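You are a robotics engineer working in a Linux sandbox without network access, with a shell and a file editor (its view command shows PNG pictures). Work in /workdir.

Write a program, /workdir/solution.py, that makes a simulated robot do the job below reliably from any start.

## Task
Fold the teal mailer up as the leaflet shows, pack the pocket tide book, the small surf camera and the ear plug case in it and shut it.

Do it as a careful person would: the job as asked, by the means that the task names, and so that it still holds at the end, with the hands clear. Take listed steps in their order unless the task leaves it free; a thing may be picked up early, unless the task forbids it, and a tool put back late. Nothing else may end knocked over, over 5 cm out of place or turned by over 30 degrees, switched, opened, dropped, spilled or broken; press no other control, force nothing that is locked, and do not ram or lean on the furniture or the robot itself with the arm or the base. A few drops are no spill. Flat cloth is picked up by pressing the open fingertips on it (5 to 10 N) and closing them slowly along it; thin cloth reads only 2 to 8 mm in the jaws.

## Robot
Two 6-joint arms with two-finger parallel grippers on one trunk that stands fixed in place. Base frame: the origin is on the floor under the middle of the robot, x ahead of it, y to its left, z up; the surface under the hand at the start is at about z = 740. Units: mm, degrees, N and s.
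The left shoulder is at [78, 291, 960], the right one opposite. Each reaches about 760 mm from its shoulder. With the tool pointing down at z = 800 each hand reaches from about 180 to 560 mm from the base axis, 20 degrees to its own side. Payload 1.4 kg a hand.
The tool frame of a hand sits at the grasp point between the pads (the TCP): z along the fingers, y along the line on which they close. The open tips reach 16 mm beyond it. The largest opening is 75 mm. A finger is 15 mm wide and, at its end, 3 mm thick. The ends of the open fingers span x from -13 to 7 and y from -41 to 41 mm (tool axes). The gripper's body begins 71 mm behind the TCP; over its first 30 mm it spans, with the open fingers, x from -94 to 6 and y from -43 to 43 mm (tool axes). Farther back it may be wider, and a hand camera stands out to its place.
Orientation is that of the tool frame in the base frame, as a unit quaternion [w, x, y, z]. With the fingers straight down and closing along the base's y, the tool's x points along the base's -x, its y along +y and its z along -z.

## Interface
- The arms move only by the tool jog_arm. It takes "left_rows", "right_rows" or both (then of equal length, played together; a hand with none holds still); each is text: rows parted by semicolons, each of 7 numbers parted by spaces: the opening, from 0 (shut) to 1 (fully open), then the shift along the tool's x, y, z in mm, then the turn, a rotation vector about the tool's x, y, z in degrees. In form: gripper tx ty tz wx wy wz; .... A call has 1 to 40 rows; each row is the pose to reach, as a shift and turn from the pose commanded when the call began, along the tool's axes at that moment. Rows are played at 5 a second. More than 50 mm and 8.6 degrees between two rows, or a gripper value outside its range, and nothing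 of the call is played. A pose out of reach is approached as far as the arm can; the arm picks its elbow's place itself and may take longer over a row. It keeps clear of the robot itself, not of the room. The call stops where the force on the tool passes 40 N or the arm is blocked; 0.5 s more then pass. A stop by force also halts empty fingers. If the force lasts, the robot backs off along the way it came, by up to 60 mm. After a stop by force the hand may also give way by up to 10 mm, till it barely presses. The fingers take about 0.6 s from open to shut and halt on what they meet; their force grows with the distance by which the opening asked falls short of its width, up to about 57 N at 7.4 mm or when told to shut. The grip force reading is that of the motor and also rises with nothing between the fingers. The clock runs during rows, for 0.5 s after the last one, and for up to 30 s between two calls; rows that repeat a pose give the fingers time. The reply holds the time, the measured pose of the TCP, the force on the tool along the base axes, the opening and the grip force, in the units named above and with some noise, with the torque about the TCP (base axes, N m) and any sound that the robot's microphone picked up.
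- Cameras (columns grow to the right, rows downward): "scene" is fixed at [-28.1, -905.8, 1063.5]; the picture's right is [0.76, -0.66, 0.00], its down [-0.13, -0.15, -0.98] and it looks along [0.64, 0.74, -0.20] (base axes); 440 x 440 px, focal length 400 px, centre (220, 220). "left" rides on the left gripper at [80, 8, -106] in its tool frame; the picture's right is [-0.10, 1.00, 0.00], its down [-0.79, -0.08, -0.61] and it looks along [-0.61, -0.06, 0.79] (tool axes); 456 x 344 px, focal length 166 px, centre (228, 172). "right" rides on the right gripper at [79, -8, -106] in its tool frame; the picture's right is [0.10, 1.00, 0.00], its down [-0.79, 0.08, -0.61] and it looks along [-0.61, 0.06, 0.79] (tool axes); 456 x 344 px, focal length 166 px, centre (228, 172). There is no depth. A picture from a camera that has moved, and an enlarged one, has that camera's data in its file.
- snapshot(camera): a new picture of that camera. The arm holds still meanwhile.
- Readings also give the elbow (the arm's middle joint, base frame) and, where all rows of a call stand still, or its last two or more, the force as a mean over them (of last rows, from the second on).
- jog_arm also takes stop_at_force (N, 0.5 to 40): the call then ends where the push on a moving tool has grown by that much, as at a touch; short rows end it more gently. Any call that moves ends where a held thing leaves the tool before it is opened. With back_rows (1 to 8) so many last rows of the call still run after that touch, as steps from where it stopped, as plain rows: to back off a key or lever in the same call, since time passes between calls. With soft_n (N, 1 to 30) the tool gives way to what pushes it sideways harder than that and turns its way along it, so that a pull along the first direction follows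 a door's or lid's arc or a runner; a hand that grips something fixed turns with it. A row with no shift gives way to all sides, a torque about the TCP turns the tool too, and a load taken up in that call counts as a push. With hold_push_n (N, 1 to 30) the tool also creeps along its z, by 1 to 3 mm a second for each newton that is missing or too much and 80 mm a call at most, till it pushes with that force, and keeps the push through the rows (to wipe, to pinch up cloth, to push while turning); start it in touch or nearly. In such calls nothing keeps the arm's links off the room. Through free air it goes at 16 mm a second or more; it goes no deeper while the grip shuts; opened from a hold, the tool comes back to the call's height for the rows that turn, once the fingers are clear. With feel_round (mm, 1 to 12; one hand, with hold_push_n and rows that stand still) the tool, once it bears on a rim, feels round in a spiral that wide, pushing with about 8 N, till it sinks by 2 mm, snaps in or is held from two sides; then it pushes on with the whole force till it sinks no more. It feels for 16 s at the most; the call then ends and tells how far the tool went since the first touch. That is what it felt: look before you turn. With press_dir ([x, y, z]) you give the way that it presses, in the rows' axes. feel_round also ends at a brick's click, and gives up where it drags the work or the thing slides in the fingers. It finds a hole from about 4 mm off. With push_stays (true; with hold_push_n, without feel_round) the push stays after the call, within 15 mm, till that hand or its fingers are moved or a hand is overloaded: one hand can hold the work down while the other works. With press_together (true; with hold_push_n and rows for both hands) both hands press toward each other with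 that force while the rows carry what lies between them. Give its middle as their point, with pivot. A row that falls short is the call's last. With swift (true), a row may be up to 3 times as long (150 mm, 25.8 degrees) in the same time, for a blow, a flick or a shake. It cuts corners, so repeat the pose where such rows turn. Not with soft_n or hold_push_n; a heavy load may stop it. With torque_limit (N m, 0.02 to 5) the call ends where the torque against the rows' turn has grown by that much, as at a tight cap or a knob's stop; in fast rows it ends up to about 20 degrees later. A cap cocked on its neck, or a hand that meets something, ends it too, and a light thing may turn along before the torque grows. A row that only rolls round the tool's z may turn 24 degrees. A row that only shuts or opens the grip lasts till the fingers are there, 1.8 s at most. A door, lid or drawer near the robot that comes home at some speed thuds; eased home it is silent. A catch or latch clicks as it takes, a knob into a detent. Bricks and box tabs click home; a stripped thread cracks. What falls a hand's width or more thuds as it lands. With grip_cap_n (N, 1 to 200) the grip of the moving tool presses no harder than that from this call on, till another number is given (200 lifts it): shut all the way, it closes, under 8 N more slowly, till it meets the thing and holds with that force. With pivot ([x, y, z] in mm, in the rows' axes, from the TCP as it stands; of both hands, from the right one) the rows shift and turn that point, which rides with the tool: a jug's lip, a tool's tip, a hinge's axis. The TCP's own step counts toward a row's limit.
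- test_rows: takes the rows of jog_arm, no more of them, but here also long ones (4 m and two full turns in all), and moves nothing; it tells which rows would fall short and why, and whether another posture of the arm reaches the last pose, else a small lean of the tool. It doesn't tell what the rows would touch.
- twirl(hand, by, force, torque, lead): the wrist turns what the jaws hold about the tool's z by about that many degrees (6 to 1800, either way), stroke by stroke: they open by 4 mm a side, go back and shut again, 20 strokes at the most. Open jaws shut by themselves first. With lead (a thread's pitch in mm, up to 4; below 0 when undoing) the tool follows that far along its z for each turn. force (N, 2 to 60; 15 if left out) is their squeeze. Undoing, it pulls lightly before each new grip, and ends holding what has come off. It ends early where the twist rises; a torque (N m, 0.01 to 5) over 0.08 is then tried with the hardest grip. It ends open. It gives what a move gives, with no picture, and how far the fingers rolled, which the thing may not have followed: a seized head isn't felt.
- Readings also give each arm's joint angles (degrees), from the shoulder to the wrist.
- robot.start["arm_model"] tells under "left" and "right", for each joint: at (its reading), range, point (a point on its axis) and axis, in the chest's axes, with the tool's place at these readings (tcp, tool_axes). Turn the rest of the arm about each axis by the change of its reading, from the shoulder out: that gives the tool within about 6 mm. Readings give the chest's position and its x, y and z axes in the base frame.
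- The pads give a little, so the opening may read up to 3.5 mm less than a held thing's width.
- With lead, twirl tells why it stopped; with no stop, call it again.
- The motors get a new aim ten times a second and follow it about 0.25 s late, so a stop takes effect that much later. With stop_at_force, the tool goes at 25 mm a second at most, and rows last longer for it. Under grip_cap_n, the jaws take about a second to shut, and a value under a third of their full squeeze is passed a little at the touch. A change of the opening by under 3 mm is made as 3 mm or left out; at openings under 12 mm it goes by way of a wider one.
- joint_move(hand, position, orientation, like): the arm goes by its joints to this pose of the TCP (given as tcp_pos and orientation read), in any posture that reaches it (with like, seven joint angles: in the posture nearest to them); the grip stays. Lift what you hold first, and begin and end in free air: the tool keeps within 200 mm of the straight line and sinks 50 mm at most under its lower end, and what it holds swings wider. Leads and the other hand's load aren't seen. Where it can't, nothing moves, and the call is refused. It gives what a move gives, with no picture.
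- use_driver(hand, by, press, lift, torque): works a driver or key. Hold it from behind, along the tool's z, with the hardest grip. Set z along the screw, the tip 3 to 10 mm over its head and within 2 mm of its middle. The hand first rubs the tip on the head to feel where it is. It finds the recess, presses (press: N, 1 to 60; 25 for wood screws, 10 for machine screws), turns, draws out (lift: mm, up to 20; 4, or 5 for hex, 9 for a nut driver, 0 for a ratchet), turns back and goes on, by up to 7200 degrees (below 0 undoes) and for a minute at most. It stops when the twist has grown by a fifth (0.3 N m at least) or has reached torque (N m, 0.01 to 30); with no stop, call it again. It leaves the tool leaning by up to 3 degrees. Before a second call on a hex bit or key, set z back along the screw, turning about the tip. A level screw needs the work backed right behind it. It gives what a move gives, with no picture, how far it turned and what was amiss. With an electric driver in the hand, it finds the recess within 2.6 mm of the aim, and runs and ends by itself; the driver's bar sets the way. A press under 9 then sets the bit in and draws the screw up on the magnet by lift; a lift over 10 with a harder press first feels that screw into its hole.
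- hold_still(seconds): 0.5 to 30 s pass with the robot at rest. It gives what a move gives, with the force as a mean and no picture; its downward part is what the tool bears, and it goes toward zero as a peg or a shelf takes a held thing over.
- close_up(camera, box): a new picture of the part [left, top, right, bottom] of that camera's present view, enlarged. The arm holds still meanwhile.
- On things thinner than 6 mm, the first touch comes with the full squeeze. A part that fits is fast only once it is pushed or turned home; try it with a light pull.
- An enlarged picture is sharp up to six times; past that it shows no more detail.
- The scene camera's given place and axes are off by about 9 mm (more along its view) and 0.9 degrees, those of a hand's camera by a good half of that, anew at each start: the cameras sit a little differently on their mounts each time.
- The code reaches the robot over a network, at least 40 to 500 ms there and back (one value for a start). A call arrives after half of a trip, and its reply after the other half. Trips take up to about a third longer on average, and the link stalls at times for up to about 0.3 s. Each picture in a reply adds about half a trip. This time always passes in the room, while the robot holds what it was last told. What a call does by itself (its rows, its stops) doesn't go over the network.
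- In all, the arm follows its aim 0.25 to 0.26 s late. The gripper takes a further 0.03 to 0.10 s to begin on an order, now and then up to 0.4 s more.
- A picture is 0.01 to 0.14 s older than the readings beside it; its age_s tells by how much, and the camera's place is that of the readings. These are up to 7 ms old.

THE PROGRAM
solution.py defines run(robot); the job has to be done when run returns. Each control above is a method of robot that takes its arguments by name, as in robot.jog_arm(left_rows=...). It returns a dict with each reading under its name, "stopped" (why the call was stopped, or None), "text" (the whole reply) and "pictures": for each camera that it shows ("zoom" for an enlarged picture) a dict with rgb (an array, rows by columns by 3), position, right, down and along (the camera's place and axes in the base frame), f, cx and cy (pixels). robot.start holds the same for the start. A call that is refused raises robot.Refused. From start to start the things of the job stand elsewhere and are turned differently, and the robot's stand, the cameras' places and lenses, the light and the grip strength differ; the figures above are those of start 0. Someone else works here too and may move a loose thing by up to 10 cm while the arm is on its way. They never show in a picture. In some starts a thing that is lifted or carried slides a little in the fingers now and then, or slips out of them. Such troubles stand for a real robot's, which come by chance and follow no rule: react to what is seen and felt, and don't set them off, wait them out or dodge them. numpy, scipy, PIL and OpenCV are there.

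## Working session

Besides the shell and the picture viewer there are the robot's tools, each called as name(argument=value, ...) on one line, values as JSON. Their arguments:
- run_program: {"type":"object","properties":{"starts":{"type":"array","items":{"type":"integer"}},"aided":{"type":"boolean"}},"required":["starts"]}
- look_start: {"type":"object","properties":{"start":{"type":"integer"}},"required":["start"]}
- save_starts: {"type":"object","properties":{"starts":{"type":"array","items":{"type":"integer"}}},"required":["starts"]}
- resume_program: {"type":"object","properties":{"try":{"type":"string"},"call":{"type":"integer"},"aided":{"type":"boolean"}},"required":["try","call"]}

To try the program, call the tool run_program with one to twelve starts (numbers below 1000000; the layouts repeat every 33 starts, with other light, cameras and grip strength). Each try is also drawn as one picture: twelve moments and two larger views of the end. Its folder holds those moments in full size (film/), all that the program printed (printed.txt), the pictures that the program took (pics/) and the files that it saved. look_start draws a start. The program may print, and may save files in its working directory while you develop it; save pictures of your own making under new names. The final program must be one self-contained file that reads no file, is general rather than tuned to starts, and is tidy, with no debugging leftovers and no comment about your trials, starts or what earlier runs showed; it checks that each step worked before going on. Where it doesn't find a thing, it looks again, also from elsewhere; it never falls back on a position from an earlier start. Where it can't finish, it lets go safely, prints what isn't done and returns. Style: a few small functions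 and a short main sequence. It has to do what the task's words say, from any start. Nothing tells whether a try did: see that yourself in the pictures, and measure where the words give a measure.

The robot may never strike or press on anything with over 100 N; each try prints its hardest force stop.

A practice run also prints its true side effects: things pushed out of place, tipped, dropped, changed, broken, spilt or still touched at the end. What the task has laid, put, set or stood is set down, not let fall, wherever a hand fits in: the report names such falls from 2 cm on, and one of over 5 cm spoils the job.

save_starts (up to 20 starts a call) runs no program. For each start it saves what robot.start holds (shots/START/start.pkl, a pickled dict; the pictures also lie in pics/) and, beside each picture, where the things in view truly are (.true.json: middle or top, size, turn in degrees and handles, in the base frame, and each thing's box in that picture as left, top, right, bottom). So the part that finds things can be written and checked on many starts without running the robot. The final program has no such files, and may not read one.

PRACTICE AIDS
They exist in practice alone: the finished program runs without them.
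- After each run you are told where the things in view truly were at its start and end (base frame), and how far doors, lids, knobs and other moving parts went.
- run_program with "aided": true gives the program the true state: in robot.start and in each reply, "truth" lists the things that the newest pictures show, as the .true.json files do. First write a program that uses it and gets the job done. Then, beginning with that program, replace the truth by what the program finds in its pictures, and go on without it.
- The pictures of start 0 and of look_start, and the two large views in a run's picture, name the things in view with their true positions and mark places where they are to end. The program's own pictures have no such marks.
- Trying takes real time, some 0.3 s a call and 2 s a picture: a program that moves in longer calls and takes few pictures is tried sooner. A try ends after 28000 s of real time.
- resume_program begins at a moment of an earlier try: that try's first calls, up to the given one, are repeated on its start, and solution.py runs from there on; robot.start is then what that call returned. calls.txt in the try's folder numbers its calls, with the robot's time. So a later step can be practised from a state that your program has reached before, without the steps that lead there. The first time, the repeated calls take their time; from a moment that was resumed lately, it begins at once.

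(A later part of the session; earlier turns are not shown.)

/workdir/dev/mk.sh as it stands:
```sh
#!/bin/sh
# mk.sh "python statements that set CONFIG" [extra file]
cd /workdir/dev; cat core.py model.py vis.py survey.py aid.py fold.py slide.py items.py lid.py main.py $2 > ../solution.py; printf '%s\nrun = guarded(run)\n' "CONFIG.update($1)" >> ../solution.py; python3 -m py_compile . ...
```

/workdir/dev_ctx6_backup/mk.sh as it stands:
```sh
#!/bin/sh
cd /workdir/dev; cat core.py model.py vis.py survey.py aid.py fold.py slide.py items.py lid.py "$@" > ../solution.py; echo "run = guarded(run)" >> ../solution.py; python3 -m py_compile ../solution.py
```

```bash
cd /workdir/dev; cat fold.py slide.py
```

```text
# ---------------------------------------------------------------- folding

class Station:
    """A frame under the middle of the mailer's floor, with its axes about those of the robot."""

    def __init__(self, mailer):
        self.frame = mailer.frame @ pose(turn(-90 * round(mailer["yaw"] / 90) * Z))

    def hand(self, arm, at, lean=0, pitch=0, roll=0, yaw=0):
        return self.frame @ pose(turn(yaw * Z) @ slanted(arm.side, lean, pitch, roll), at)

    def way(self, direction):
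        return self.frame[:3, :3] @ direction


def raised(T, height):
    return pose(p=height * Z) @ T


def ray(side, angle):
    """The direction of a flap that lay out to this side and is folded up by the angle."""
    return vec(0, side * np.cos(np.radians(angle)), np.sin(np.radians(angle)))


def touch(arm, T, force, opening=0, above=60):
    """Come down on the board or the table, gently, and press on it."""
    arm.jump(raised(T, above))
    arm.move((raised(T, 10), opening), rest=0)
    play({arm: arm.plan([(T, opening, -2 * Z)], 18) + arm.plan([(T, opening, -force * Z)], 40)})


def lift(arm, height=70):
    arm.move(raised(arm.aim, 10), raised(arm.aim, height), speed=100, rest=0)


def get_under(arm, station, x, edge, rise=14, push=6, opening=30):
    """Take a flat flap's edge up a little by friction, then twist the finger's corner in under it."""
    side = arm.side
    arm.bearing = vec(0, side * opening / 2, 0)
    inward = station.way(-side * Y)

    def pad(y, z, lean, pitch, yaw):
        return station.hand(arm, (x, side * y, z), lean, pitch, 0, side * yaw) @ pose(p=-arm.bearing)

    for lean in (16, 12, 19, 14, 10):
        touch(arm, pad(edge + 9, 1, lean, -4, -6), 5, opening, 40)
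        arm.move((pad(edge, 1, lean, -4, -6), opening, push * inward - 3 * Z), speed=30)
        arm.move(*[(pad(edge, rise, *slant), opening, push * inward + Z * rise / 14) for slant in
                   ((lean, -4, -6), (22, 27, 0), (45, 28, 15))], speed=55)
        _, y, z = apply(inv(station.frame) @ arm.at, arm.bearing)
        note('under', side * y - edge, z)
        arm.move((pad(edge - 15, rise, 48, 10, 5), opening, Z), speed=60) if side * y < edge - 4 else None
        if side * y < edge - 4:
            return
        arm.move((pad(edge + 20, rise + 20, 30, 10, 5), opening), speed=80)
    raise Trouble("no finger went under a flap")


def sweep(arm, station, x, crease, path, opening=0, lean=50, speed=80):
    """Take the outer finger's end along (angle, radius, force) about a crease."""
    arm.bearing = vec(0, arm.side * opening / 2, 0)
    arm.move(*[(station.hand(arm, (x, arm.side * crease, BOARD / 2) + radius * ray(arm.side, angle), lean) @ pose(p=-arm.bearing),
                opening, station.way(force * ray(arm.side, angle + 90))) for angle, radius, force in path], speed=speed)


def backed(T, distance):
    return T @ pose(p=-distance * Z)


def hold_floor(arm, station, force=14):
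    """Press on the floor between the standing walls."""
    T = station.hand(arm, (-10, arm.side * 12, 4), 16, 25)
    arm.jump(station.hand(arm, (-70, arm.side * 190, 150), 22, 25))
    arm.move((raised(T, 100), 0), (raised(T, 10), 0), speed=160, rest=0)
    play({arm: arm.plan([(T, 0, -2 * Z)], 18) + arm.plan([(T, 0, -force * Z)], 40)})


def fold_back(arm, holder, station, angle):
    """Raise the lid and with it the back wall, and bend that far enough past square that it stays up."""
    touch(holder, station.hand(holder, (0, -25, 4), 58), 15)
    if angle < 12:
        get_under(arm, station, 0, 279)
        sweep(arm, station, 0, 54, [(a, 205, 1.5) for a in range(10, 51, 5)], 30)
        sweep(arm, station, 0, 54, [(35, 207, 0), (20, 210, 0), (12, 250, 0)], 30)
    else:
        arm.jump(station.hand(arm, (0, 310, 90), 50))
    sweep(arm, station, 0, 54, [(12, 250, 0), (12, 250, 0), (10, 200, 0)])
    sweep(arm, station, 0, 54, [(a, 200, 1.5) for a in range(20, 81, 10)] + [(80, 150, 2), (80, 100, 3), (85, 55, 4)]
          + [(a, 52, 5) for a in range(95, 166, 10)])
    watch(arm.robot.hold_still(seconds=10), [arm])
    sweep(arm, station, 0, 54, [(a, 52, 0) for a in (150, 120, 90, 60)] + [(45, 150, 0)])
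    lift(holder)
    park(arm)


def fold_front(arm, holder, station, angle):
    """Raise the front wall in the same way, while the other hand reaches over the lid to hold the floor."""
    over = [station.hand(holder, (-110, 170, 255), 0, 25), station.hand(holder, (-110, -10, 255), 0, 25),
            station.hand(holder, (-90, -10, 120), 0, 20), station.hand(holder, (-40, 9, 64), -3, 20)]
    holder.jump(over[0])
    holder.move(*[(T, 0) for T in over[1:]], speed=160)
    touch(holder, station.hand(holder, (-40, 15, 4), -3, 20), 16)
    if angle < 25:
        get_under(arm, station, 25, 117, 9, 8)
    else:
        arm.jump(station.hand(arm, (25, -170, 70), 50))
        sweep(arm, station, 25, 54, [(10, 100, 0), (15, 52, 0)], 30)
    sweep(arm, station, 25, 54, [(a, 52, 4.5) for a in range(20, 91, 10)], 30)
    sweep(arm, station, 25, 54, [(a, 48, 5) for a in (100, 110, 120, 130, 145, 155, 165)], 30, 62)
    watch(arm.robot.hold_still(seconds=10), [arm])
    sweep(arm, station, 25, 54, [(a, 50, 0) for a in (150, 120, 90, 60)] + [(45, 120, 0)], 30, 62)
    park(arm)
    holder.move(raised(holder.aim, 10), *over[::-1], speed=160)


def set_mailer(arm, mailer, goal):
    """Take the front wall between the jaws, set it upright and bring the mailer to the goal."""
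    held = pose(turn((90 - 90 * arm.side) * Z) @ slanted(arm.side, 0, 10), (-25 * arm.side, -55, 38))
    grip = mailer.frame @ held
    arm.jump(raised(grip, 215) @ pose(turn(-12 * Y)))
    arm.move((raised(grip, 60), 50), speed=160, rest=0)
    arm.move((grip, 50), speed=80)
    arm.move((grip, 0), rest=3)
    arm.move(*[between(mailer.frame, goal, share) @ held for share in np.linspace(0, 1, 10)], rest=3)
    arm.move((arm.at, 30), rest=2)
    arm.move(raised(arm.aim, 70), pose(slanted(arm.side, 20, 20), apply(goal, (-150 * arm.side, -90, 170))), rest=0)


def fold_ear(arm, station, end, peak=150, dwell=8):
    """Push an ear of the front (end -1) or back (end 1) wall in, far enough past square that it stays."""
    def at(angle, force):
        c, s = np.cos(np.radians(angle)), np.sin(np.radians(angle))
        along, push = vec(-end * s, arm.side * c, 0), vec(-end * c, -arm.side * s, 0)
        late = np.clip((angle - 95) / 60, 0, 1)
        slant = (60 - 10 * late, 10, 0, 45 * late * arm.side) if end > 0 else (60, np.clip(angle / 6, 0, 14))
        return station.hand(arm, vec(end * 54, arm.side * 87.4, np.interp(angle, (0, 90, 150), (21, 30, 24))) + 36 * along - 5 * push, *slant), 0, station.way(force * push)

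    arm.bearing = np.zeros(3)
    start = station.hand(arm, (end * 54 + (42 if end > 0 else -30), arm.side * 128, 24), 60)
    arm.jump(raised(backed(start, 70), 30))
    arm.move((backed(start, 50), 0), start, rest=0)
    arm.move(*[at(angle, 1.5) for angle in range(-10, 91, 20)], speed=80)
    arm.move(*[at(angle, 2) for angle in np.linspace(100, peak, 6)], speed=80)
    watch(arm.robot.hold_still(seconds=dwell), [arm])
    arm.move(*[at(angle, 0) for angle in (140, 115, 90, 65)], backed(at(65, 0)[0], 60), speed=110, rest=0)


def release_floor(arm, station):
    lift(arm, 100)
    arm.move(station.hand(arm, (-70, arm.side * 190, 150), 22, 25), speed=200, rest=0)


def erect(arm, station, end):
    """Push the front (end -1) or back (end 1) wall upright from outside."""
    def at(x):
        return station.hand(arm, (end * x, arm.side * 72, 45), 60, -6 if end > 0 else 18)

    start = at(115 if end > 0 else 88)
    arm.jump(raised(backed(start, 90), 20))
    arm.move((backed(start, 70), 0), start, rest=0)
    arm.move((at(56), 0, station.way(-1.5 * end * X)), speed=50, rest=15)
    arm.move(start, backed(start, 90), rest=0)


def raise_side(arm, station):
    """Fold an outer side wall up against the ears."""
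    get_under(arm, station, 0, 222.5, 11, 7)
    sweep(arm, station, 0, 90.7, [(a, 118, 1.5) for a in range(15, 91, 5)], 30, 54)
    sweep(arm, station, 0, 90.7, [(a, 120, 0) for a in (70, 50, 35)] + [(25, 130, 0), (20, 175, 0)], 30, 54, 120)


def roll_wall(arm, station):
    """Push a raised side wall upright and fold its inner half over till it points into the box."""
    side = arm.side

    def pushing(centre, radius, angle, force, lean, pitch=25, opening=0, x=-8):
        at = vec(x, side * centre[0], centre[1]) + radius * ray(side, angle)
        T = station.hand(arm, at, lean, pitch) @ pose(p=side * opening / 2 * Y)
        return T, opening, station.way(force * ray(side, angle + 90))

    arm.bearing = np.zeros(3)
    arm.jump(pushing((90.7, 1.4), 190, 25, 0, 50, 10)[0])
    arm.move(pushing((90.7, 1.4), 170, 18, 0, 50, 8), pushing((90.7, 1.4), 110, 20, 0, 50, 8), rest=0)
    arm.move(*[pushing((90.7, 1.4), 110, a, 1.5, 50, min(a / 2.5, 25)) for a in range(30, 91, 10)], speed=80)
    arm.bearing = vec(0, side * 15, 0)
    arm.move(*[pushing((90.7, 64.5), 46, a, 2.5, 50 - (a - 90) / 3, 25 + (a - 90) / 3, min(a - 80, 66), -8 + 0.6 * (a - 90))
               for a in range(100, 151, 10)], speed=60)
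    arm.move(*[pushing((88, 66), 44, a, 3, 22, 45, 66, 28) for a in range(160, 181, 10)], speed=60)


def lock_wall(arm, station):
    """Close the jaws round a side wall, and press on its top with the palm till the tabs click into the floor."""
    def jaws(inner, opening, z, force, lean=0):
        T = station.hand(arm, (30, arm.side * inner, z), lean, 45) @ pose(p=arm.side * opening / 2 * Y)
        return T, opening, -force * Z

    arm.move(jaws(44, 62, 60, 3, 10), jaws(45, 54, 52, 3), speed=40)
    arm.move(jaws(47, 50, 40, 3), jaws(54, 42, 32, 3), speed=30)
    arm.move(jaws(63, 32, 28, 2), jaws(72, 21, 26, 1), speed=20)
    arm.bearing = vec(4, 0, -80)
    for _ in range(3):
        heard = arm.move(jaws(87.4, 0, 22, 0), speed=20, rest=5, grip_cap_n=200)["text"]
        heard += arm.move(jaws(87.4, 0, 22, 0), rest=2, grip_cap_n=7)["text"]
        heard += arm.move(jaws(87.4, 0, 15, 8), jaws(87.4, 0, 14, 23), speed=18, rest=4)["text"]
        arm.move(jaws(87.4, 0, 16, 2), speed=40)
        if "click" in heard:
            break
    else:
        raise Trouble("the tabs of a side wall did not click")
    arm.move((arm.at, 30), rest=3, grip_cap_n=200)
    arm.bearing = np.zeros(3)
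    lift(arm, 80)
# ---------------------------------------------------------------- sliding the flat blank

# pairs of opposite inner corners, each with its way out, and the sense of turning that the pair drives best
NOTCHES = [((136, -56), (1, -1), (-136, 56), (-1, 1), 1), ((136, 56), (1, 1), (-136, -56), (-1, -1), -1),
           ((78, 218), (1, 0.4), (-136, -56), (-1, -1), -1), ((-78, 218), (-1, 0.4), (136, -56), (1, -1), 1)]


def upright(arm, point):
    """The most upright pose in which the fingers' ends reach a point, or None."""
    away = np.degrees(np.arctan2(point[1] - 300 * arm.side, point[0] - 60))
    for pitch in sorted(range(-20, 41, 2), key=abs):
        T = pose(turn(0.7 * away * Z) @ slanted(arm.side, 0, pitch), point)
        if arm.reaches(T) and arm.reaches(raised(T, 45)):
            return T


def squeezing(arms, place, corners, edge, gap=5):
    """Both hands' poses in two opposite corners of the blank, if they can be there."""
    poses = [upright(arm, apply(on_table(*place), (*(corner + gap * vec(*out)), 1.5))) for arm, (corner, out) in zip(arms, corners)]
    if poses[0] is None or poses[1] is None or min(T[0, 3] for T in poses) < edge + 12:
        return None
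    apart = poses[0][:3, 3] - poses[1][:3, 3]
    return poses if apart[1] > 0.3 * abs(apart[0]) else None


def room(place):
    """How far the flat blank stays from the robot's axis."""
    return np.linalg.norm(apply(on_table(*place), RIM)[:, :2], axis=1).min()


def stroke(arms, start, goal, edge):
    """The pair of corners and the blank's places with which it gets nearest to the goal in one go."""
    best = (0, None, None)
    change = vec(goal[0] - start[0], goal[1] - start[1], wrap(goal[2] - start[2]))
    for a, a_out, b, b_out, sense in NOTCHES:
        most = 180 if sense * change[2] > 0 else 50
        for corners in (((a, a_out), (b, b_out)), ((b, b_out), (a, a_out))):
            if squeezing(arms, start, corners, edge, 13) is None:
                continue
            places = [start]
            for part in (change * (1, 1, 0), np.clip(change[2], -most, most) * Z):
                count = int(np.linalg.norm(part * (1, 1, 2.5)) / 12) + 1
                for _ in range(count):
                    place = places[-1] + part / count
                    if squeezing(arms, place, corners, edge) is None or room(place) < min(room(start), 112):
                        break
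                    places.append(place)
            gain = np.linalg.norm((places[-1] - start) * (1, 1, 2.5))
            if gain > best[0] + 10:
                best = (gain, corners, places)
    return best[1:]


def slide(arms, corners, places, edge):
    """Cage the blank between two fingertips in its corners and take it along."""
    for arm, T in zip(arms, squeezing(arms, places[0], corners, edge, 13)):
        touch(arm, T, 3, above=45)
    rows = {arm: [] for arm in arms}
    for index, place in enumerate(places[:1] + places[1:]):
        poses = squeezing(arms, place, corners, edge)
        for arm, T, other in zip(arms, poses, poses[::-1]):
            drag = 2 * unit(T[:3, 3] - arm.aim[:3, 3] + 1e-3 * X) * (1, 1, 0)
            rows[arm] += arm.plan([(T, 0, drag + unit(other[:3, 3] - T[:3, 3]) - 3 * Z)], 130 if index else 30)
        count = max(len(part) for part in rows.values())
        rows = {arm: part + part[-1:] * (count - len(part)) for arm, part in rows.items()}
    play(rows, rest=2)
    away = squeezing(arms, places[-1], corners, edge - 20, 13) or poses
    play({arm: arm.plan([raised(T, 3)], 40) + arm.plan([raised(T, 45)], 100) for arm, T in zip(arms, away)})
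```

```bash
cd /workdir/dev; cat items.py lid.py
```

```text
# ---------------------------------------------------------------- the things to pack

SIZES = {"book": (80, 52, 16), "case": (46, 46, 18), "camera": (58, 40, 24)}
# width in the jaws, the hand's pitch and lean, and where it goes down in the mailer and is slid to
PACKING = {"book": (52, 32, 10, (2, -34), (5, -43)),
           "case": (46, 42, 0, (18, 28), (29, 28)),
           "camera": (58, 18, 0, (-23, 24), (-21, 24))}


def has_colour(name, rgb, wood):
    """Which pixels have a thing's colour, judged beside that of the table."""
    red, green, blue = np.moveaxis(np.nan_to_num(rgb / wood, nan=1), -1, 0)
    if name == "book":
        return (green < 0.62 * red) & (red > 0.25)
    if name == "case":
        return (blue < 0.55 * green) & (green > 0.7 * red) & (red > 0.3)
    return (red < 0.33) & (green < 0.42) & (green < 2 * red + 0.06)


def wood_colour(views):
    pixels = np.concatenate([view.rgb[::4, ::4].reshape(-1, 3) for view in views])
    return np.percentile(pixels[is_wood(np.nan_to_num(pixels))], 65, 0)


def spot(name, views, edge):
    """Roughly where a thing lies, or None."""
    wood, step = wood_colour(views), 3
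    colour = table_map(views, lambda rgb: has_colour(name, rgb, wood) * 1.0, TABLE + 12, step)
    bare = table_map(views, lambda rgb: (is_wood(rgb) | (tealness(rgb) > 0.1)) * 1.0, TABLE, step)
    radius = np.hypot(*np.mgrid[-24:25, -24:25]) * step
    disc, ring = [cv2.filter2D(layer, -1, (mask / mask.sum()).astype(np.float32))
                  for layer, mask in ((colour, radius < 22), (bare, (radius > 52) & (radius < 70)))]
    score = (disc * np.minimum(ring, 0.7))[int(edge - 100) // step:]
    row, column = np.unravel_index(score.argmax(), score.shape)
    return vec(edge + row * step, column * step - 700) if score.max() > 0.12 else None


def locate(name, view, near, wood, floor=TABLE):
    """A thing's place (x, y, yaw) by the outline of its colour near a point, or None."""
    length, width, height = SIZES[name]
    mask = cv2.morphologyEx(has_colour(name, view.rgb, wood).astype(np.uint8), cv2.MORPH_OPEN, np.ones((2, 2)))
    count, labels, stats, middles = cv2.connectedComponentsWithStats(cv2.morphologyEx(mask, cv2.MORPH_CLOSE, np.ones((9, 9))))
    fits = []
    for index in np.argsort(-stats[1:, 4])[:4] + 1:
        middle = view.on_plane(middles[index], floor + height)
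        if np.linalg.norm(middle[:2] - near[:2]) > 130:
            continue
        around = np.radians(np.arange(0, 360, 12))
        ways = np.c_[np.cos(around), np.sin(around)]
        shape = ways * 23 if name == "case" else vec(*box(-length / 2, length / 2, -width / 2, width / 2))
        corners = [(*corner, z) for corner in shape for z in (floor - TABLE, floor - TABLE + height)]
        found = (np.argwhere(labels == index)[:, ::-1] @ ways.T).max(0) + 0.5
        scale = np.linalg.norm(view.at[:3, 3] - middle) / view.f
        for yaw in (0, 45, 90, 135):
            fit = least_squares(lambda place: ((view.pixels(apply(on_table(*place), corners)) @ ways.T).max(0) - found) * scale,
                                (*middle[:2], yaw), loss="soft_l1", max_nfev=25)
            fits.append((np.abs(fit.fun).mean(), *fit.x))
    note("  located", name, vec(*min(fits)) if fits else None)
    return vec(*min(fits)[1:]) if fits and min(fits)[0] < 4 else None


def gripping(arm, point, yaw, pitch, lean=0):
    """The pose with the pads' middle a little above a point."""
    return pose(turn(yaw * Z) @ slanted(arm.side, lean, pitch), point + 9 * Z) @ pose(p=(1, 0, 5))


def grasp(arm, name, place, packing=False):
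    """A pose from which the jaws close on a thing, and the thing's width in them; for packing, as it must be held then."""
    x, y, yaw = place
    away = np.degrees(np.arctan2(y - 300 * arm.side, x - 60))
    holds = {"book": [(yaw + by, 52) for by in (0, 180)], "case": [(away + by, 46) for by in (0, 45, -45, 90, -90)],
             "camera": [(yaw + by, 58 if by % 180 else 40) for by in ((90, 270) if packing else (0, 90, 180, 270))]}[name]
    holds.sort(key=lambda hold: abs(wrap(hold[0] - away)))
    for skew, lean in [(0, 0)] + ([] if packing else [(skew, lean) for skew in (0, 12, -12, 24, -24) for lean in (0, 8, -8)]):
        for pitch in [PACKING[name][1]] if packing else (0, 10, -10, 20, -20, 30, 38, 45):
            for yaw, width in holds:
                T = gripping(arm, vec(x, y, TABLE + abs(lean) / 3), yaw + skew, pitch, lean)
                if arm.reaches(T) and arm.reaches(raised(T, 35)):
                    return T, width
    return None, 0


def hover(arm, T):
    """Look at a pose from a little way back along the fingers."""
    arm.jump(backed(T, 75))
    return look(arm, (114, 20, 342, 192))


def take(arm, name, T, width):
    arm.move((backed(T, 20), 75), speed=80, rest=0)
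    arm.move(T, (T, 0), speed=40, rest=4)
    if abs(arm.width - width) > 7:
        raise Trouble(f"the {name} was not between the jaws")
    arm.carrying = True
    arm.move(raised(T, 10), speed=40, rest=0)


def set_down(arm, T):
    arm.move(raised(T, 5), speed=60, rest=0)
    arm.move(T, speed=18)
    arm.carrying = False
    arm.move((T, 75), rest=3)
    lift(arm)


def stow(arm, station, name):
    """Carry the held thing into the mailer and set it down at its place."""
    width, pitch, lean, first, last = PACKING[name]

    def at(place, z):
        return station.frame @ gripping(arm, vec(*place, BOARD + z + width / 2 * np.sin(np.radians(lean))), 0, pitch, arm.side * lean)

    arm.move(raised(arm.aim, 22), speed=60, rest=0)
    arm.move(at((-40, arm.side * 190), 30), at((-30, arm.side * 170), 80), at(first, 80), speed=150)
    arm.move(at(first, 6), speed=60, rest=0)
    arm.move(at(first, 1), at(last, 0), speed=18)
    arm.carrying = False
    arm.move((at(last, 0), width + 8), rest=3)
    arm.move(at(last, 30), speed=50, rest=0)
    arm.move(at(first, 85), at((-50, arm.side * 170), 110), speed=150, rest=0)


# ---------------------------------------------------------------- the lid

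HINGE = vec(54.8, 0, 64.4)      # of the lid, in a station's frame


def forward_by(angle):
    """The direction of a flap that stood upright and is folded toward the front by the angle."""
    return turn(-angle * Y) @ Z


def hold_wall(arm, station, force=12):
    """Grip the side wall near its front end and press the mailer down by it."""
    T = station.hand(arm, (-24, arm.side * 87.4, 38), 0, 50)
    arm.jump(raised(T, 70))
    arm.move((raised(T, 45), 34), rest=0)
    arm.move((T, 34), (T, 0), speed=60, rest=3)
    arm.move((T, 0, -force * Z), speed=30)


def release_wall(arm):
    arm.move(raised(arm.aim, 0), speed=40, rest=0)
    arm.move((arm.aim, 34), rest=2)
    lift(arm)


def fold_tuck(arm, station, dwell=8):
    """Take the tuck flap between the jaws and turn it about its crease."""
    def at(angle, opening, force=0, out=0):
        crease = station.frame @ pose(turn(-angle * Y), HINGE + 104.7 * Z)
        return crease @ pose(slanted(arm.side, 50, 0, 90), (0, arm.side * 40, 22)) @ pose(p=-out * Z), opening, station.way(force * X)

    arm.jump(at(0, 0, 0, 90)[0])
    arm.move(at(0, 50, 0, 70), at(0, 50), rest=0)
    arm.move(at(0, 0), rest=3)
    arm.move(*[at(angle, 0, 3) for angle in range(10, 81, 10)], speed=100)
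    watch(arm.robot.hold_still(seconds=dwell), [arm])
    arm.move(*[at(angle, 0) for angle in range(70, 39, -10)], speed=100)
    arm.move(at(40, 50), rest=2)
    arm.move(at(40, 50, 0, 80), rest=0)


def fold_wing(arm, station, peak=155, dwell=8):
    def at(angle, force):
        c, s = np.cos(np.radians(angle)), np.sin(np.radians(angle))
        along, push = vec(-s, arm.side * c, 0), vec(-c, -arm.side * s, 0)
        late = np.clip((angle - 85) / 60, 0, 1)
        slant = (62 - 4 * late, 4 + 6 * late, 0, 45 * late * arm.side)
        root = vec(HINGE[0] - 1.5 * force * c, arm.side * 79.6, 106)
        return station.hand(arm, root + 40 * along - 5 * push, *slant), 0, station.way(force * push)

    start = station.hand(arm, (HINGE[0] + 30, arm.side * 120, 106), 62, 4)
    arm.jump(raised(backed(start, 70), 10))
    arm.move((backed(start, 50), 0), start, at(-5, 0), rest=0)
    arm.follow(*[at(angle, 2.5) for angle in np.linspace(10, peak, 8)], speed=80)
    watch(arm.robot.hold_still(seconds=dwell), [arm])
    arm.move(*[at(angle, 0) for angle in (140, 115, 90, 65)], backed(at(65, 0)[0], 60), speed=110, rest=0)


def shut_lid(arm, station):
    """With one finger on the tuck flap and one behind the lid, lead the flap in behind the front wall."""
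    def jaws(front, opening, pitch, force):
        R = turn(-pitch * Y) @ slanted(arm.side, 20, 0, 90)
        return station.frame @ pose(R, front + opening / 2 * forward_by(pitch - 90)), opening, station.way(force)

    def wedging(lid, tuck, pitch, clear, force):
        front = HINGE + 104.7 * forward_by(lid) + 42 * forward_by(lid + tuck) + 2 * forward_by(lid + tuck - 90)
        out = forward_by(lid - 90)
        return jaws(front, min((clear + 1.5 - (front - HINGE) @ out) / (forward_by(pitch - 90) @ out), 72), pitch, force)

    def pressing(lid, opening, pitch, push):
        rear = HINGE + 72 * forward_by(lid) + 2 * forward_by(lid - 90)
        return jaws(rear - opening * forward_by(pitch - 90), opening, pitch, push * forward_by(lid + 90))

    first = wedging(0, 15, 10, 40, 0 * Z)
    arm.jump(raised(first[0], 25))
    arm.move((raised(first[0], 20), 72), first, rest=0)
    arm.follow(*[wedging(*step[:4], -step[4] * Z) for step in (
        (0, 35, 10, 30, 0), (6, 50, 10, 30, 1.2), (12, 65, 8, 20, 2), (15, 80, 6, 8, 2.5), (17, 95, 4, 0, 3), (18, 110, 3, 0, 3.3),
        (20, 124, 3, 0, 3.3), (20, 124, 3, 0, 3.3))], speed=50)
    angles(arm.robot, 'li', 'tu')
    for lid in (30, 42, 54, 66):
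        arm.move(wedging(lid, 124, lid - 17, 0, 1.5 * forward_by(lid + 90) - 1.5 * forward_by(lid)), speed=50); angles(arm.robot, 'li', 'tu', tag=lid)
    arm.move(*[pressing(*step) for step in ((67, 52, 25, 2.5), (68, 72, 20, 2.5), (80, 72, 20, 4), (90, 72, 20, 5), (90, 72, 20, 9))], speed=40)
    watch(arm.robot.hold_still(seconds=4), [arm])
    arm.move(raised(arm.aim, 10), speed=30)
    arm.move(raised(arm.aim, 70), speed=60)
```

```bash
cd /workdir/dev; cat main.py aid.py; cat lg.sh
```

```text
# ---------------------------------------------------------------- the job

class Job:
    """The arms and what is known of the things on the table."""

    def __init__(self, robot):
        self.robot, self.arms = robot, both_arms(robot)
        self.mailer, self.edge, self.wood, self.places = None, None, None, {}

    def see(self, *creases, height=0):
        """Look at the mailer with both hands' cameras, and measure its place and these creases."""
        views = []
        for arm in self.arms:
            park(arm.other)
            arm.jump(viewpoint(arm, self.mailer, height))
            views.append(look(arm, UPPER if self.mailer["back"] > 45 else WHOLE))
        park(self.arms[1])
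        guess = self.mailer
        self.mailer = compare(self, views, guess, creases, fit_mailer(views, self.mailer, creases))
        return self.mailer

    def withdraw(self):
        """Set down what is carried, let go and bring both hands clear."""
        for arm in sorted(self.arms, key=lambda arm: arm.aim[2, 2], reverse=True):
            try:
                arm.bearing, held = np.zeros(3), arm.carrying and arm.width > 30
                arm.sent, arm.aim, arm.force, arm.carrying = arm.sensed, arm.at, np.zeros(3), False
                if held:
                    arm.move(raised(arm.at, TABLE + 5 - arm.at[2, 3]), speed=25, stop_at_force=12)
            except Trouble:
                pass
            try:
                if arm.at[2, 3] < TABLE + 225:
                    arm.move((arm.at, min(arm.width + 14, 75) if arm.width > 1.5 else 0), rest=3, grip_cap_n=200)
                    arm.move(backed(arm.aim, 12), raised(backed(arm.aim, 40), 40), raised(backed(arm.aim, 60), 100), speed=60)
                park(arm)
            except (Trouble, self.robot.Refused) as trouble:
                note("withdraw", trouble)

    def achieve(self, what, step, *details, tries=4):
        """Repeat a step, from a safe state, till it tells that it worked."""
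        for _ in range(tries):
            try:
                if step(self, *details):
                    return note("OK", what, "t%.0f" % _LAST["reply"]["time_s"])
                note("AGAIN", what)
            except (Trouble, self.robot.Refused) as trouble:
                note("TROUBLE", what, trouble)
                self.withdraw()
                if self.mailer:
                    self.see()
        raise Trouble(what)


def look_round(job):
    job.mailer, views = survey(job.arms)
    job.edge, job.wood = table_edge(views), wood_colour(views)
    job.places = {name: spot(name, views, job.edge) for name in SIZES}
    surveyed(job)
    return True


def find(job, name, packing=False):
    """The arm for a thing, and its grasp as seen from just above it (None where it cannot be had so)."""
    place = job.places[name]
    for _ in range(6):
        if place is None:
            place = spot(name, [view for arm in job.arms for view in overview(arm)], job.edge)
            if place is None:
                continue
        arm = job.arms[0 if place[1] > 40 else 1]
        T, width = grasp(arm, name, place, packing) if len(place) == 3 else (None, 0)
        if arm.width < 70:
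            arm.move((arm.aim, 75), rest=3)
        above = gripping(arm, vec(*place[:2], TABLE + 15), np.degrees(np.arctan2(place[1] - 300 * arm.side, place[0] - 60)), 5)
        before, place = place, locate(name, hover(arm, above if T is None else T), place, job.wood)
        job.places[name] = place
        if place is not None and len(before) == 3 and np.linalg.norm(place[:2] - before[:2]) < 15:
            item_truth(job, name, place)
            return arm, *grasp(arm, name, place, packing)
    raise Trouble(f"the {name} was not found")


def waiting_place(job, arm, name):
    """A free place at the side, from which the thing can be packed later."""
    others = [place[:2] for other, place in job.places.items() if other != name and place is not None]
    x = max(job.edge + 70, 345)
    for place in [(x + ahead, aside) for aside in ((560, 650) if arm.side > 0 else (-340, -420)) for ahead in (0, 100)]:
        if all(np.linalg.norm(vec(*place) - other) > 92 for other in others):
            return vec(*place, 90 if name == "camera" else 0)
    raise Trouble(f"there is no room for the {name}")


def set_aside(job, name, anyway=False):
    """Take a thing out of the space that folding needs."""
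    if not anyway and job.places[name] is not None and not -315 < job.places[name][1] < 535:
        return True
    arm, T, width = find(job, name)
    if T is None:
        raise Trouble(f"the {name} is out of reach")
    goal, place = waiting_place(job, arm, name), job.places[name]
    hand = np.degrees(np.arctan2(T[1, 1], T[0, 1])) - 90
    job.places[name] = None
    take(arm, name, T, width)
    down = on_table(*goal[:2], (90 if width == 40 else 0) - hand) @ inv(on_table(*place[:2], 0)) @ T
    arm.move(raised(T, 30), raised(down, 30), speed=150)
    set_down(arm, down)
    job.places[name] = goal
    park(arm)
    return True


def bring_blank(job):
    """Slide the flat blank a stroke nearer to where it is folded, lid to the left."""
    x = max(job.edge + 158, 400)
    goal = vec(x, 80 - 0.6 * (x - 400), 0)
    for _ in range(6):
        mailer = job.see()
        place = vec(mailer["x"], mailer["y"], wrap(mailer["yaw"]))
        if np.all(np.abs(place - goal) < (15, 25, 8)):
            return True
        corners, places = stroke(job.arms, place, goal if abs(place[2]) < 30 else vec(x + 5, 135, 0), job.edge)
        if corners is None:
            return np.all(np.abs(place - goal) < (30, 40, 18))
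        note("stroke", place, places[-1])
        slide(job.arms, corners, places, job.edge)
        job.mailer = Mailer(*places[-1])


def raise_back(job):
    left, right = job.arms
    fold_back(left, right, Station(job.mailer), job.mailer["back"])
    job.mailer = job.mailer.but({"back": 86, ("back ear", 1): -15, ("back ear", -1): -15})
    return job.see("back")["back"] > 78


def raise_front(job):
    left, right = job.arms
    fold_front(right, left, Station(job.mailer), job.mailer["front"])
    job.mailer = job.mailer.but({"front": 84})
    return job.see("front", "back")["front"] > 76


def face_front(job):
    """Turn the mailer so that its front wall faces the robot."""
    goal = Mailer(max(job.edge + 112, 432), 95, -90)
    set_mailer(job.arms[0], job.mailer, goal.frame)
    job.mailer = job.mailer.but({name: goal[name] for name in ("x", "y", "yaw")})
    mailer = job.see("front", "back")
    return np.linalg.norm((mailer.frame - goal.frame)[:2, 3]) < 30 and abs(wrap(mailer["yaw"] + 90)) < 8


def fold_ears(job, arm):
    """Fold the two ears on the arm's side in, and set the walls upright again."""
    station, ears = Station(job.mailer), [("front ear", -arm.side), ("back ear", -arm.side)]
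    hold_floor(arm.other, station)
    for end, ear in zip((-1, 1), ears):
        if job.mailer[ear] < 80:
            fold_ear(arm, station, end)
        erect(arm, station, end)
    park(arm)
    release_floor(arm.other, station)
    job.mailer = job.mailer.but({**dict.fromkeys(ears, 90), "front": 84, "back": 88})
    mailer = job.see(*ears, "front", "back")
    return min(mailer[ear] for ear in ears) >= 80 and min(mailer["front"], mailer["back"]) > 80


def raise_outer(job, arm):
    station, outer = Station(job.mailer), ("outer", -arm.side)
    hold_floor(arm.other, station)
    raise_side(arm, station)
    park(arm)
    release_floor(arm.other, station)
    job.mailer = job.mailer.but({outer: 35})
    return job.see(outer)[outer] > 24


def roll_inner(job, arm):
    station = Station(job.mailer)
    hold_floor(arm.other, station)
    roll_wall(arm, station)
    release_floor(arm.other, station)
    lock_wall(arm, station)
    job.mailer = job.mailer.but({(part, -arm.side): 90 for part in ("outer", "top", "inner", "front ear", "back ear")})
    return job.see("front", "back", ("outer", -arm.side))["outer", -arm.side] > 84


def pack(job, name):
    arm, T, width = find(job, name, packing=True)
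    if T is None:
        set_aside(job, name, anyway=True)
        return False
    job.places[name] = None
    take(arm, name, T, width)
    stow(arm, Station(job.mailer), name)
    job.see()
    item_truth(job, name, None)
    return True


def fold_flaps(job, arm):
    """Fold the lid's wing on the arm's side, and the tuck flap if it is still straight."""
    station, wing = Station(job.mailer), ("wing", -arm.side)
    hold_wall(arm.other, station)
    if job.mailer["tuck"] < 28:
        fold_tuck(arm, station)
    if job.mailer[wing] < 88:
        fold_wing(arm, station)
    park(arm)
    release_wall(arm.other)
    job.mailer = job.mailer.but({wing: 95, "tuck": 40})
    mailer = job.see("tuck", wing, height=130)
    return mailer[wing] >= 88 and mailer["tuck"] >= 28


def shut(job):
    shut_lid(job.arms[0], Station(job.mailer))
    job.mailer = job.mailer.but({"lid": 90, "tuck": 90})
    return job.see("lid")["lid"] > 85


def steps(job):
    left, right = job.arms
    yield "finding the mailer", look_round
    for name in sorted(SIZES, key=lambda name: 0 if job.places[name] is None else -abs(job.places[name][1])):
        yield f"setting the {name} aside", set_aside, name
    yield "placing the blank", bring_blank
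    yield "raising the back wall", raise_back
    yield "raising the front wall", raise_front
    yield "turning the mailer", face_front
    for what, step, arms in (("ears", fold_ears, (left, right)), ("outer wall", raise_outer, (right, left)), ("inner wall", roll_inner, (left, right))):
        for arm in arms:
            yield f"folding the {arm.name} {what}", step, arm
    for name in SIZES:
        yield f"packing the {name}", pack, name
    for arm in (left, right):
        yield f"folding the lid's {arm.name} wing", fold_flaps, arm
    yield "shutting the lid", shut


def run(robot):
    job = Job(robot)
    try:
        for step in staged(job, steps(job)):
            job.achieve(*step)
    except Trouble as trouble:
        job.withdraw()
        print(f"Not done: {trouble}, and the steps after it.")
import builtins, pickle
np.set_printoptions(precision=1, suppress=True, linewidth=200)
_LOG = open('log.txt', 'w')
_LAST = {'calls': 0}
def note(*a, **k):
    builtins.print(*a, **k, file=_LOG); _LOG.flush()
def truth(r):
    t = r.get('truth', [])
    t = t['things'] if isinstance(t, dict) else t
    _LAST.setdefault('things', {}).update({x['name']: x for x in t})
    return {x['name'].replace('teal mailer ', '').replace('teal ', ''): x for x in t}
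NAMES = {'front wall': 'front', 'back wall': 'back', 'lid': 'lid', 'tuck flap': 'tuck'}
for _w, _s in (('right', 1), ('left', -1)):
    for _a, _b in (('front ear', 'front ear'), ('back ear', 'back ear'), ('lid wing', 'wing'), ('outer wall', 'outer'), ('wall top', 'top'), ('inner wall', 'inner')):
        NAMES[_w + ' ' + _a] = (_b, _s)
def short(n): return n[:2] if isinstance(n, str) else ('R' if n[1] > 0 else 'L') + ''.join(w[0] for w in n[0].split())
def true_state(r):
    T = truth(r); s = _LAST.setdefault('state', {}); s.update({NAMES[n]: t['now'] for n, t in T.items() if n in NAMES})
    if 'mailer' in T: s.update(x=T['mailer']['centre'][0], y=T['mailer']['centre'][1], yaw=T['mailer']['yaw'])
    return s
def watch(reply, arms):
    _LAST['reply'] = reply
    if not _LAST.get('on'): return
    s = _LAST.get('dot', '') + 't%.0f' % reply['time_s']
    for a in arms:
        s += ' %s%s e%s F%s w%.0f' % (a.name[0], a.at[:3, 3].round(1), (a.at - a.aim)[:3, 3].round(1), np.round(reply[a.name + '_wrist_force']), a.width)
    T = truth(reply)
    if 'mailer' in T:
        m = T['mailer']; now = vec(*m['centre'][:2], m['yaw'], m['tilt'])
        if np.abs(now - _LAST.get('m', 0)).max() > 1.5: _LAST['m'] = now; s += ' M(%.0f %.0f %.0f t%d)' % tuple(now)
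    seen = _LAST.setdefault('seen', {})
    for n in NAMES:
        if n in T and abs(T[n]['now'] - seen.get(n, 0)) > 1.5:
            seen[n] = T[n]['now']; s += ' %s%.0f' % (short(NAMES[n]), seen[n])
    for l in reply['text'].split('\n'):
        if not l.startswith(('left_', 'right_', 'time', 'chest', 'truth', 'stops so far')) and 'joints allow' not in l and l.strip(): s += ' |' + l[:400]
    note(s)
def refresh(robot):
    r = _LAST['reply'] = robot.snapshot(camera='scene'); _LAST['on'] = True
    return r
def save_state(arms, mailer):
    pickle.dump(([(a.errors, a.lens) for a in arms], mailer.state), open('state.pkl', 'wb'))

def boot(robot, path):
    arms = both_arms(robot)
    cal, state = pickle.load(open(path, 'rb'))[:2]
    for a, (e, l) in zip(arms, cal):
        a.errors, a.lens = e, l; a.aim = a.at
    _LAST['on'] = True
    return arms, Mailer(0, 0, 0).but(state)


def gauge(robot, mailer):
    t = true_state(refresh(robot))
    return mailer.frame @ inv(on_table(t['x'], t['y'], t['yaw']))
def aided(G, robot=None):
    t = true_state(refresh(robot) if robot else _LAST['reply'])
    M = G @ on_table(t['x'], t['y'], t['yaw'])
    return Mailer(0, 0, 0).but({**t, 'x': M[0, 3], 'y': M[1, 3], 'yaw': yaw_of(M)})
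def boot18(robot):
    arms, m0 = boot(robot, '/workdir/runs/014_start18/state.pkl')
    G = m0.frame @ inv(on_table(433, 79, 175))
    return arms, G, aided(G, robot)
ITEM_NAMES = {'book': 'pocket tide book', 'camera': 'small surf camera', 'case': 'ear plug case'}
def true_item(G, robot, name):
    truth(refresh(robot)); t = _LAST['things'][ITEM_NAMES[name]]
    M = G @ on_table(*t['centre'][:2], t['yaw'])
    return vec(M[0, 3], M[1, 3], yaw_of(M))


def guarded(f):
    def run(robot):
        try: f(robot)
        except Exception as e:
            import traceback
            note(traceback.format_exc()[-700:]); builtins.print('ERR', repr(e)[:200])
        pickle.dump(list(_LAST.get('things', {}).values()), open('things.pkl', 'wb'))
    return run


def quiet(f, *a, **k):
    before = dict(_LAST.get('seen', {})); note('.>', f.__name__); _LAST['dot'] = '.'
    try: return f(*a, **k)
    finally:
        _LAST['dot'] = ''
        note(f.__name__, 't%.0f' % _LAST['reply']['time_s'], _LAST.get('m'), ' '.join('%s%.0f' % (short(NAMES[n]), v) for n, v in _LAST.get('seen', {}).items() if abs(v - before.get(n, 0)) > 1.5))
def aim_camera(arm, eye, target, up=Z):
    along = unit(target - eye); right = unit(np.cross(along, up)) ; right = -right
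    return pose(np.array([right, np.cross(along, right), along]).T, eye) @ inv(arm.lens)
def zoom(arm, point, half=40):
    v = look(arm); u = v.pixels(point)
    arm.robot.close_up(camera=arm.name, box=[int(u[0] - half), int(u[1] - half * .75), int(u[0] + half), int(u[1] + half * .75)])
def angles(robot, *names, tag=''):
    r = robot.snapshot(camera='scene'); T = truth(r)
    note(tag, ' '.join('%s%.1f' % (short(NAMES[n]), T[n]['now']) for n in NAMES if n in T and short(NAMES[n]) in names), [l for l in r['text'].split('\n') if 'ound' in l or 'lick' in l])



CONFIG = dict(truth=False, resume=None, until=None)
_VIEWS = []
def keep(view, reply):
    _LAST['reply'] = reply; _LAST['t'] = true_state(reply)
    view.n = len(_VIEWS); cv2.imwrite('v%03d.png' % view.n, np.nan_to_num(view.rgb + (0, 0, 0), nan=0)[..., ::-1].clip(1, 255) * ~np.isnan(view.rgb))
    _VIEWS.append(dict(at=view.at, f=view.f, centre=view.centre, arm=view.arm.name, q=view.q))
def true_mailer():
    t = _LAST['state']; M = _LAST['G'] @ on_table(t['x'], t['y'], t['yaw'])
    return Mailer(0, 0, 0).but({**t, 'x': M[0, 3], 'y': M[1, 3], 'yaw': yaw_of(M)})
def record(**k):
    _LAST.setdefault('records', []).append(k); pickle.dump((_VIEWS, _LAST['records']), open('data.pkl', 'wb'))
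def surveyed(job):
    t = _LAST.get('state')
    if t and 'x' in t: _LAST['G'] = job.mailer.frame @ inv(on_table(t['x'], t['y'], t['yaw']))
    _LAST['on'] = True; _LAST['dot'] = '.'
    note('edge', job.edge, 'wood', job.wood, 'spots', *[None if p is None else p - (apply(_LAST['G'], _LAST['things'][ITEM_NAMES[n]]['centre'])[:2] if 'G' in _LAST and ITEM_NAMES[n] in _LAST['things'] else 0) for n, p in job.places.items()])
def compare(job, views, guess, creases, fit):
    t = true_mailer() if 'G' in _LAST else None
    record(kind='mailer', views=[v.n for v in views], guess=guess.state, creases=creases, fit=fit.state, true=t and t.state)
    if t is None:
        note(' see (%.0f %.0f %.0f)' % (fit['x'], fit['y'], fit['yaw']), *['%s%.0f' % (short(n), fit[n]) for n in creases]); return fit
    note(' see (%.0f %.0f %.0f) err(%.0f %.0f %.0f)' % (t['x'], t['y'], t['yaw'], fit['x'] - t['x'], fit['y'] - t['y'], wrap(fit['yaw'] - t['yaw'])), *['%s%.0f/%.0f' % (short(n), t[n], fit[n]) for n in creases])
    return t if CONFIG['truth'] else fit
def item_truth(job, name, place):
    t = _LAST['things'].get(ITEM_NAMES[name])
    if not t or 'G' not in _LAST: return
    p = apply(_LAST['G'], t['centre']); yaw = t['yaw'] + yaw_of(_LAST['G'])
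    if place is None: return note('  in box', apply(inv(Station(true_mailer()).frame), p), t['yaw'], t['tilt'])
    record(kind='item', name=name, views=[len(_VIEWS) - 1], true=vec(*p[:2], yaw), fit=place, wood=job.wood)
    note('  err', place[:2] - p[:2], '%.0f' % (wrap(2 * (place[2] - yaw)) / 2))
def staged(job, steps):
    """skips to a saved stage on resume, saves the state before each stage, ends early"""
    start = 0
    if CONFIG['resume']:
        d, start = CONFIG['resume']; st = pickle.load(open('/workdir/runs/%s/stage%02d.pkl' % (d, start), 'rb'))
        for a, (e, l) in zip(job.arms, st['cal']): a.errors, a.lens = e, l; a.aim = a.at
        job.mailer, job.edge, job.wood, job.places = Mailer(0, 0, 0).but(st['mailer']), st['edge'], st['wood'], st['places']
        _LAST.update(st['last']); _LAST['reply'] = job.robot.start
    for k, step in enumerate(steps):
        if k < start: continue
        if CONFIG['until'] and step[0].startswith(CONFIG['until']): return
        if k:
            pickle.dump(dict(cal=[(a.errors, a.lens) for a in job.arms], mailer=job.mailer.state, edge=job.edge, wood=job.wood, places=job.places,
                             last={n: v for n, v in _LAST.items() if n not in ('reply', 'records')}), open('stage%02d.pkl' % k, 'wb'))
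            note('.stage', k, _LAST['reply']['time_s'])
        yield step
#!/bin/sh
# last run's log, compact; ALL=1 shows the quiet lines too
cd /workdir/runs; d=${D:-$(ls | tail -1)}; echo $d; cat $d/log.txt | { [ -n "$ALL" ] && cat || grep -v '^\.'; } | sed -E 's/\.[0-9]([] ])/\1/g; s/([0-9])\.([] ])/\1\2/g; s/  +/ /g; s/\[ /[/g; s/ \]/]/g; s/-0([] ])/0\1/g' | cut -c1-${W:-190} | tail -${1:-40}
```

```bash
cd /workdir/dev; ./mk.sh "truth=True"; wc -l ../solution.py
```

```text
1519 ../solution.py
```

run_program(starts=[18], aided=true)

```text
start 18: the program ran to its end; ended at 455 s after 252 calls; force stops 0; side effects: none; picture: runs/067_start18/film.png
truly, at the start (base frame, mm): teal mailer middle [433.0, 79.0, 741.0], turned 175.0 degrees; pocket tide book middle [633.0, 312.0, 748.0], turned 135.0 degrees; teal mailer inside top [432.0, 75.0, 743.0], turned 175.0 degrees; small surf camera middle [420.0, -291.0, 752.0], turned 172.0 degrees; ear plug case middle [297.0, 305.0, 749.0], turned -176.0 degrees; teal mailer right back ear middle [315.0, 4.0, 741.0], turned to 0.0 degrees (shut 90.0, open 0.0); teal mailer right lid wing middle [316.0, -82.0, 741.0], turned to 0.0 degrees (shut 90.0, open 0.0); teal mailer right wall top middle [276.0, 92.0, 741.0], turned to -0.0 degrees (shut 90.0, open 0.0); teal mailer right inner wall middle [242.0, 95.0, 741.0], turned to -0.0 degrees (shut 90.0, open 0.0); teal mailer right outer wall middle [311.0, 89.0, 741.0], turned to -0.0 degrees (shut 90.0, open 0.0); teal mailer right front ear middle [329.0, 172.0, 741.0], turned to -0.0 degrees (shut 90.0, open 0.0); teal mailer back wall middle [426.0, -7.0, 741.0], turned to -0.0 degrees (shut 90.0, open 0.0); teal mailer lid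 middle [418.0, -90.0, 741.0], turned to -0.0 degrees (shut 90.0, open 0.0); teal mailer front wall middle [440.0, 164.0, 741.0], turned to 0.0 degrees (shut 90.0, open 0.0); teal mailer tuck flap middle [412.0, -170.0, 741.0], turned to -0.0 degrees (shut 90.0, open 0.0); teal mailer left lid wing middle [521.0, -99.0, 741.0], turned to 0.0 degrees (shut 90.0, open 0.0)
truly, at the end (base frame, mm): teal mailer middle [385.0, 89.0, 741.0], turned 4.0 degrees; pocket tide book middle [328.0, 545.0, 748.0], turned -180.0 degrees; teal mailer inside top [384.0, 93.0, 743.0], turned 4.0 degrees; small surf camera middle [321.0, -335.0, 752.0], turned -89.0 degrees; ear plug case middle [437.0, 546.0, 749.0], turned -180.0 degrees; teal mailer tuck flap middle [368.0, 339.0, 741.0], turned to -0.0 degrees (shut 90.0, open 0.0); teal mailer left lid wing middle [271.0, 252.0, 742.0], turned to 0.1 degrees (shut 90.0, open 0.0); teal mailer lid middle [373.0, 259.0, 742.0], turned to -0.0 degrees (shut 90.0, open 0.0); teal mailer left back ear middle [268.0, 166.0, 742.0], turned to 0.2 degrees (shut 90.0, open 0.0); teal mailer back wall middle [379.0, 175.0, 742.0], turned to 0.0 degrees (shut 90.0, open 0.0); teal mailer right lid wing middle [476.0, 266.0, 742.0], turned to 0.1 degrees (shut 90.0, open 0.0); teal mailer left outer wall middle [262.0, 81.0, 742.0], turned to 0.0 degrees (shut 90.0, open 0.0); teal mailer right back ear middle [490.0, 181.0, 742.0], turned to 0.3 degrees (shut 90.0, open 0.0); teal mailer left wall top middle [228.0, 79.0, 742.0], turned to 0.2 degrees (shut 90.0, open 0.0); teal mailer left inner wall middle [193.0, 77.0, 742.0], turned to -0.0 degrees (shut 90.0, open 0.0); teal mailer right outer wall middle [507.0, 98.0, 742.0], turned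 to 0.0 degrees (shut 90.0, open 0.0)
truly, parts that move: teal mailer right back ear turns from 90 (shut) to 0 (open) degrees: 0 at the start, -0.1 to 0.4 on the way, 0.3 at the end; teal mailer right lid wing turns from 90 (shut) to 0 (open) degrees: 0 at the start, 0 to 0.1 on the way, 0.1 at the end; teal mailer right wall top turns from 90 (shut) to 0 (open) degrees: -0 at the start, -0.1 to 0.3 on the way, 0.2 at the end; teal mailer right inner wall turns from 90 (shut) to 0 (open) degrees: -0 at the start, -0 to 0.1 on the way, 0.1 at the end; teal mailer right outer wall turns from 90 (shut) to 0 (open) degrees: -0 at the start, -0 to -0 on the way, 0 at the end; teal mailer right front ear turns from 90 (shut) to 0 (open) degrees: -0 at the start, -0.5 to 0.2 on the way, 0.1 at the end; teal mailer back wall turns from 90 (shut) to 0 (open) degrees: -0 at the start, -0 to 0.2 on the way, 0 at the end; teal mailer lid turns from 90 (shut) to 0 (open) degrees: -0 at the start, -0 to -0 on the way, -0 at the end
[ WARN:0@2.169] global loadsave.cpp:1063 imwrite_ Unsupported depth image for selected encoder is fallbacked to CV_8U.
Not done: raising the back wall, and the steps after it.
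```

```bash
cd /workdir/dev; ./lg.sh 70
```

```text
067_start18
sight True [-5 4 5] 7
sight True [-2 -1 3] 6
calibration [0 1 -2 0 0 -1 0 2 4 0 0 0 0 0 0 0 0 0 -3 -1 -3 0 -2 1 0 0 0 0 0 0 453 77 175] [4 3 1 0 0 0]
edge 238 wood [184 140 90] spots [-7 2] [-7 7] [-14 0]
OK finding the mailer t48
 located book [0 654 326 -45]
 located book [0 587 306 135]
 located book [0 551 313 134]
 located book [1 547 313 134]
 err [-5 8] -0
OK setting the book aside t71
 located case [1 318 315 -4]
 located case [1 315 315 59]
 err [-2 12] 55
OK setting the case aside t89
 located camera [2 444 -294 173]
 located camera [2 442 -296 -7]
 err [0 -4] 0
OK setting the camera aside t110
 see (454 78 175) err(3 -1 -0)
stroke [453 77 175] [405 135 125]
 see (415 110 134) err(2 -2 -0)
stroke [414 109 134] [405 135 0]
 see (404 86 21) err(1 -4 -1)
stroke [403 85 21] [400 80 0]
 see (405 88 4) err(3 0 -1)
OK placing the blank t194
under -31.09824101855216 19.014439508665532
 see (405 88 4) err(-93 -1 -2) ba0/20
AGAIN raising the back wall
under -31.571830106657217 19.11611558555121
 see (405 88 4) err(-93 -1 -2) ba0/21
AGAIN raising the back wall
under -31.511194762902562 18.654916929612682
 see (405 88 4) err(-119 2 -1) ba0/17
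AGAIN raising the back wall
under -31.481532552308863 19.059558915891625
 see (406 88 4) err(-97 -2 -1) ba0/22
AGAIN raising the back wall
```

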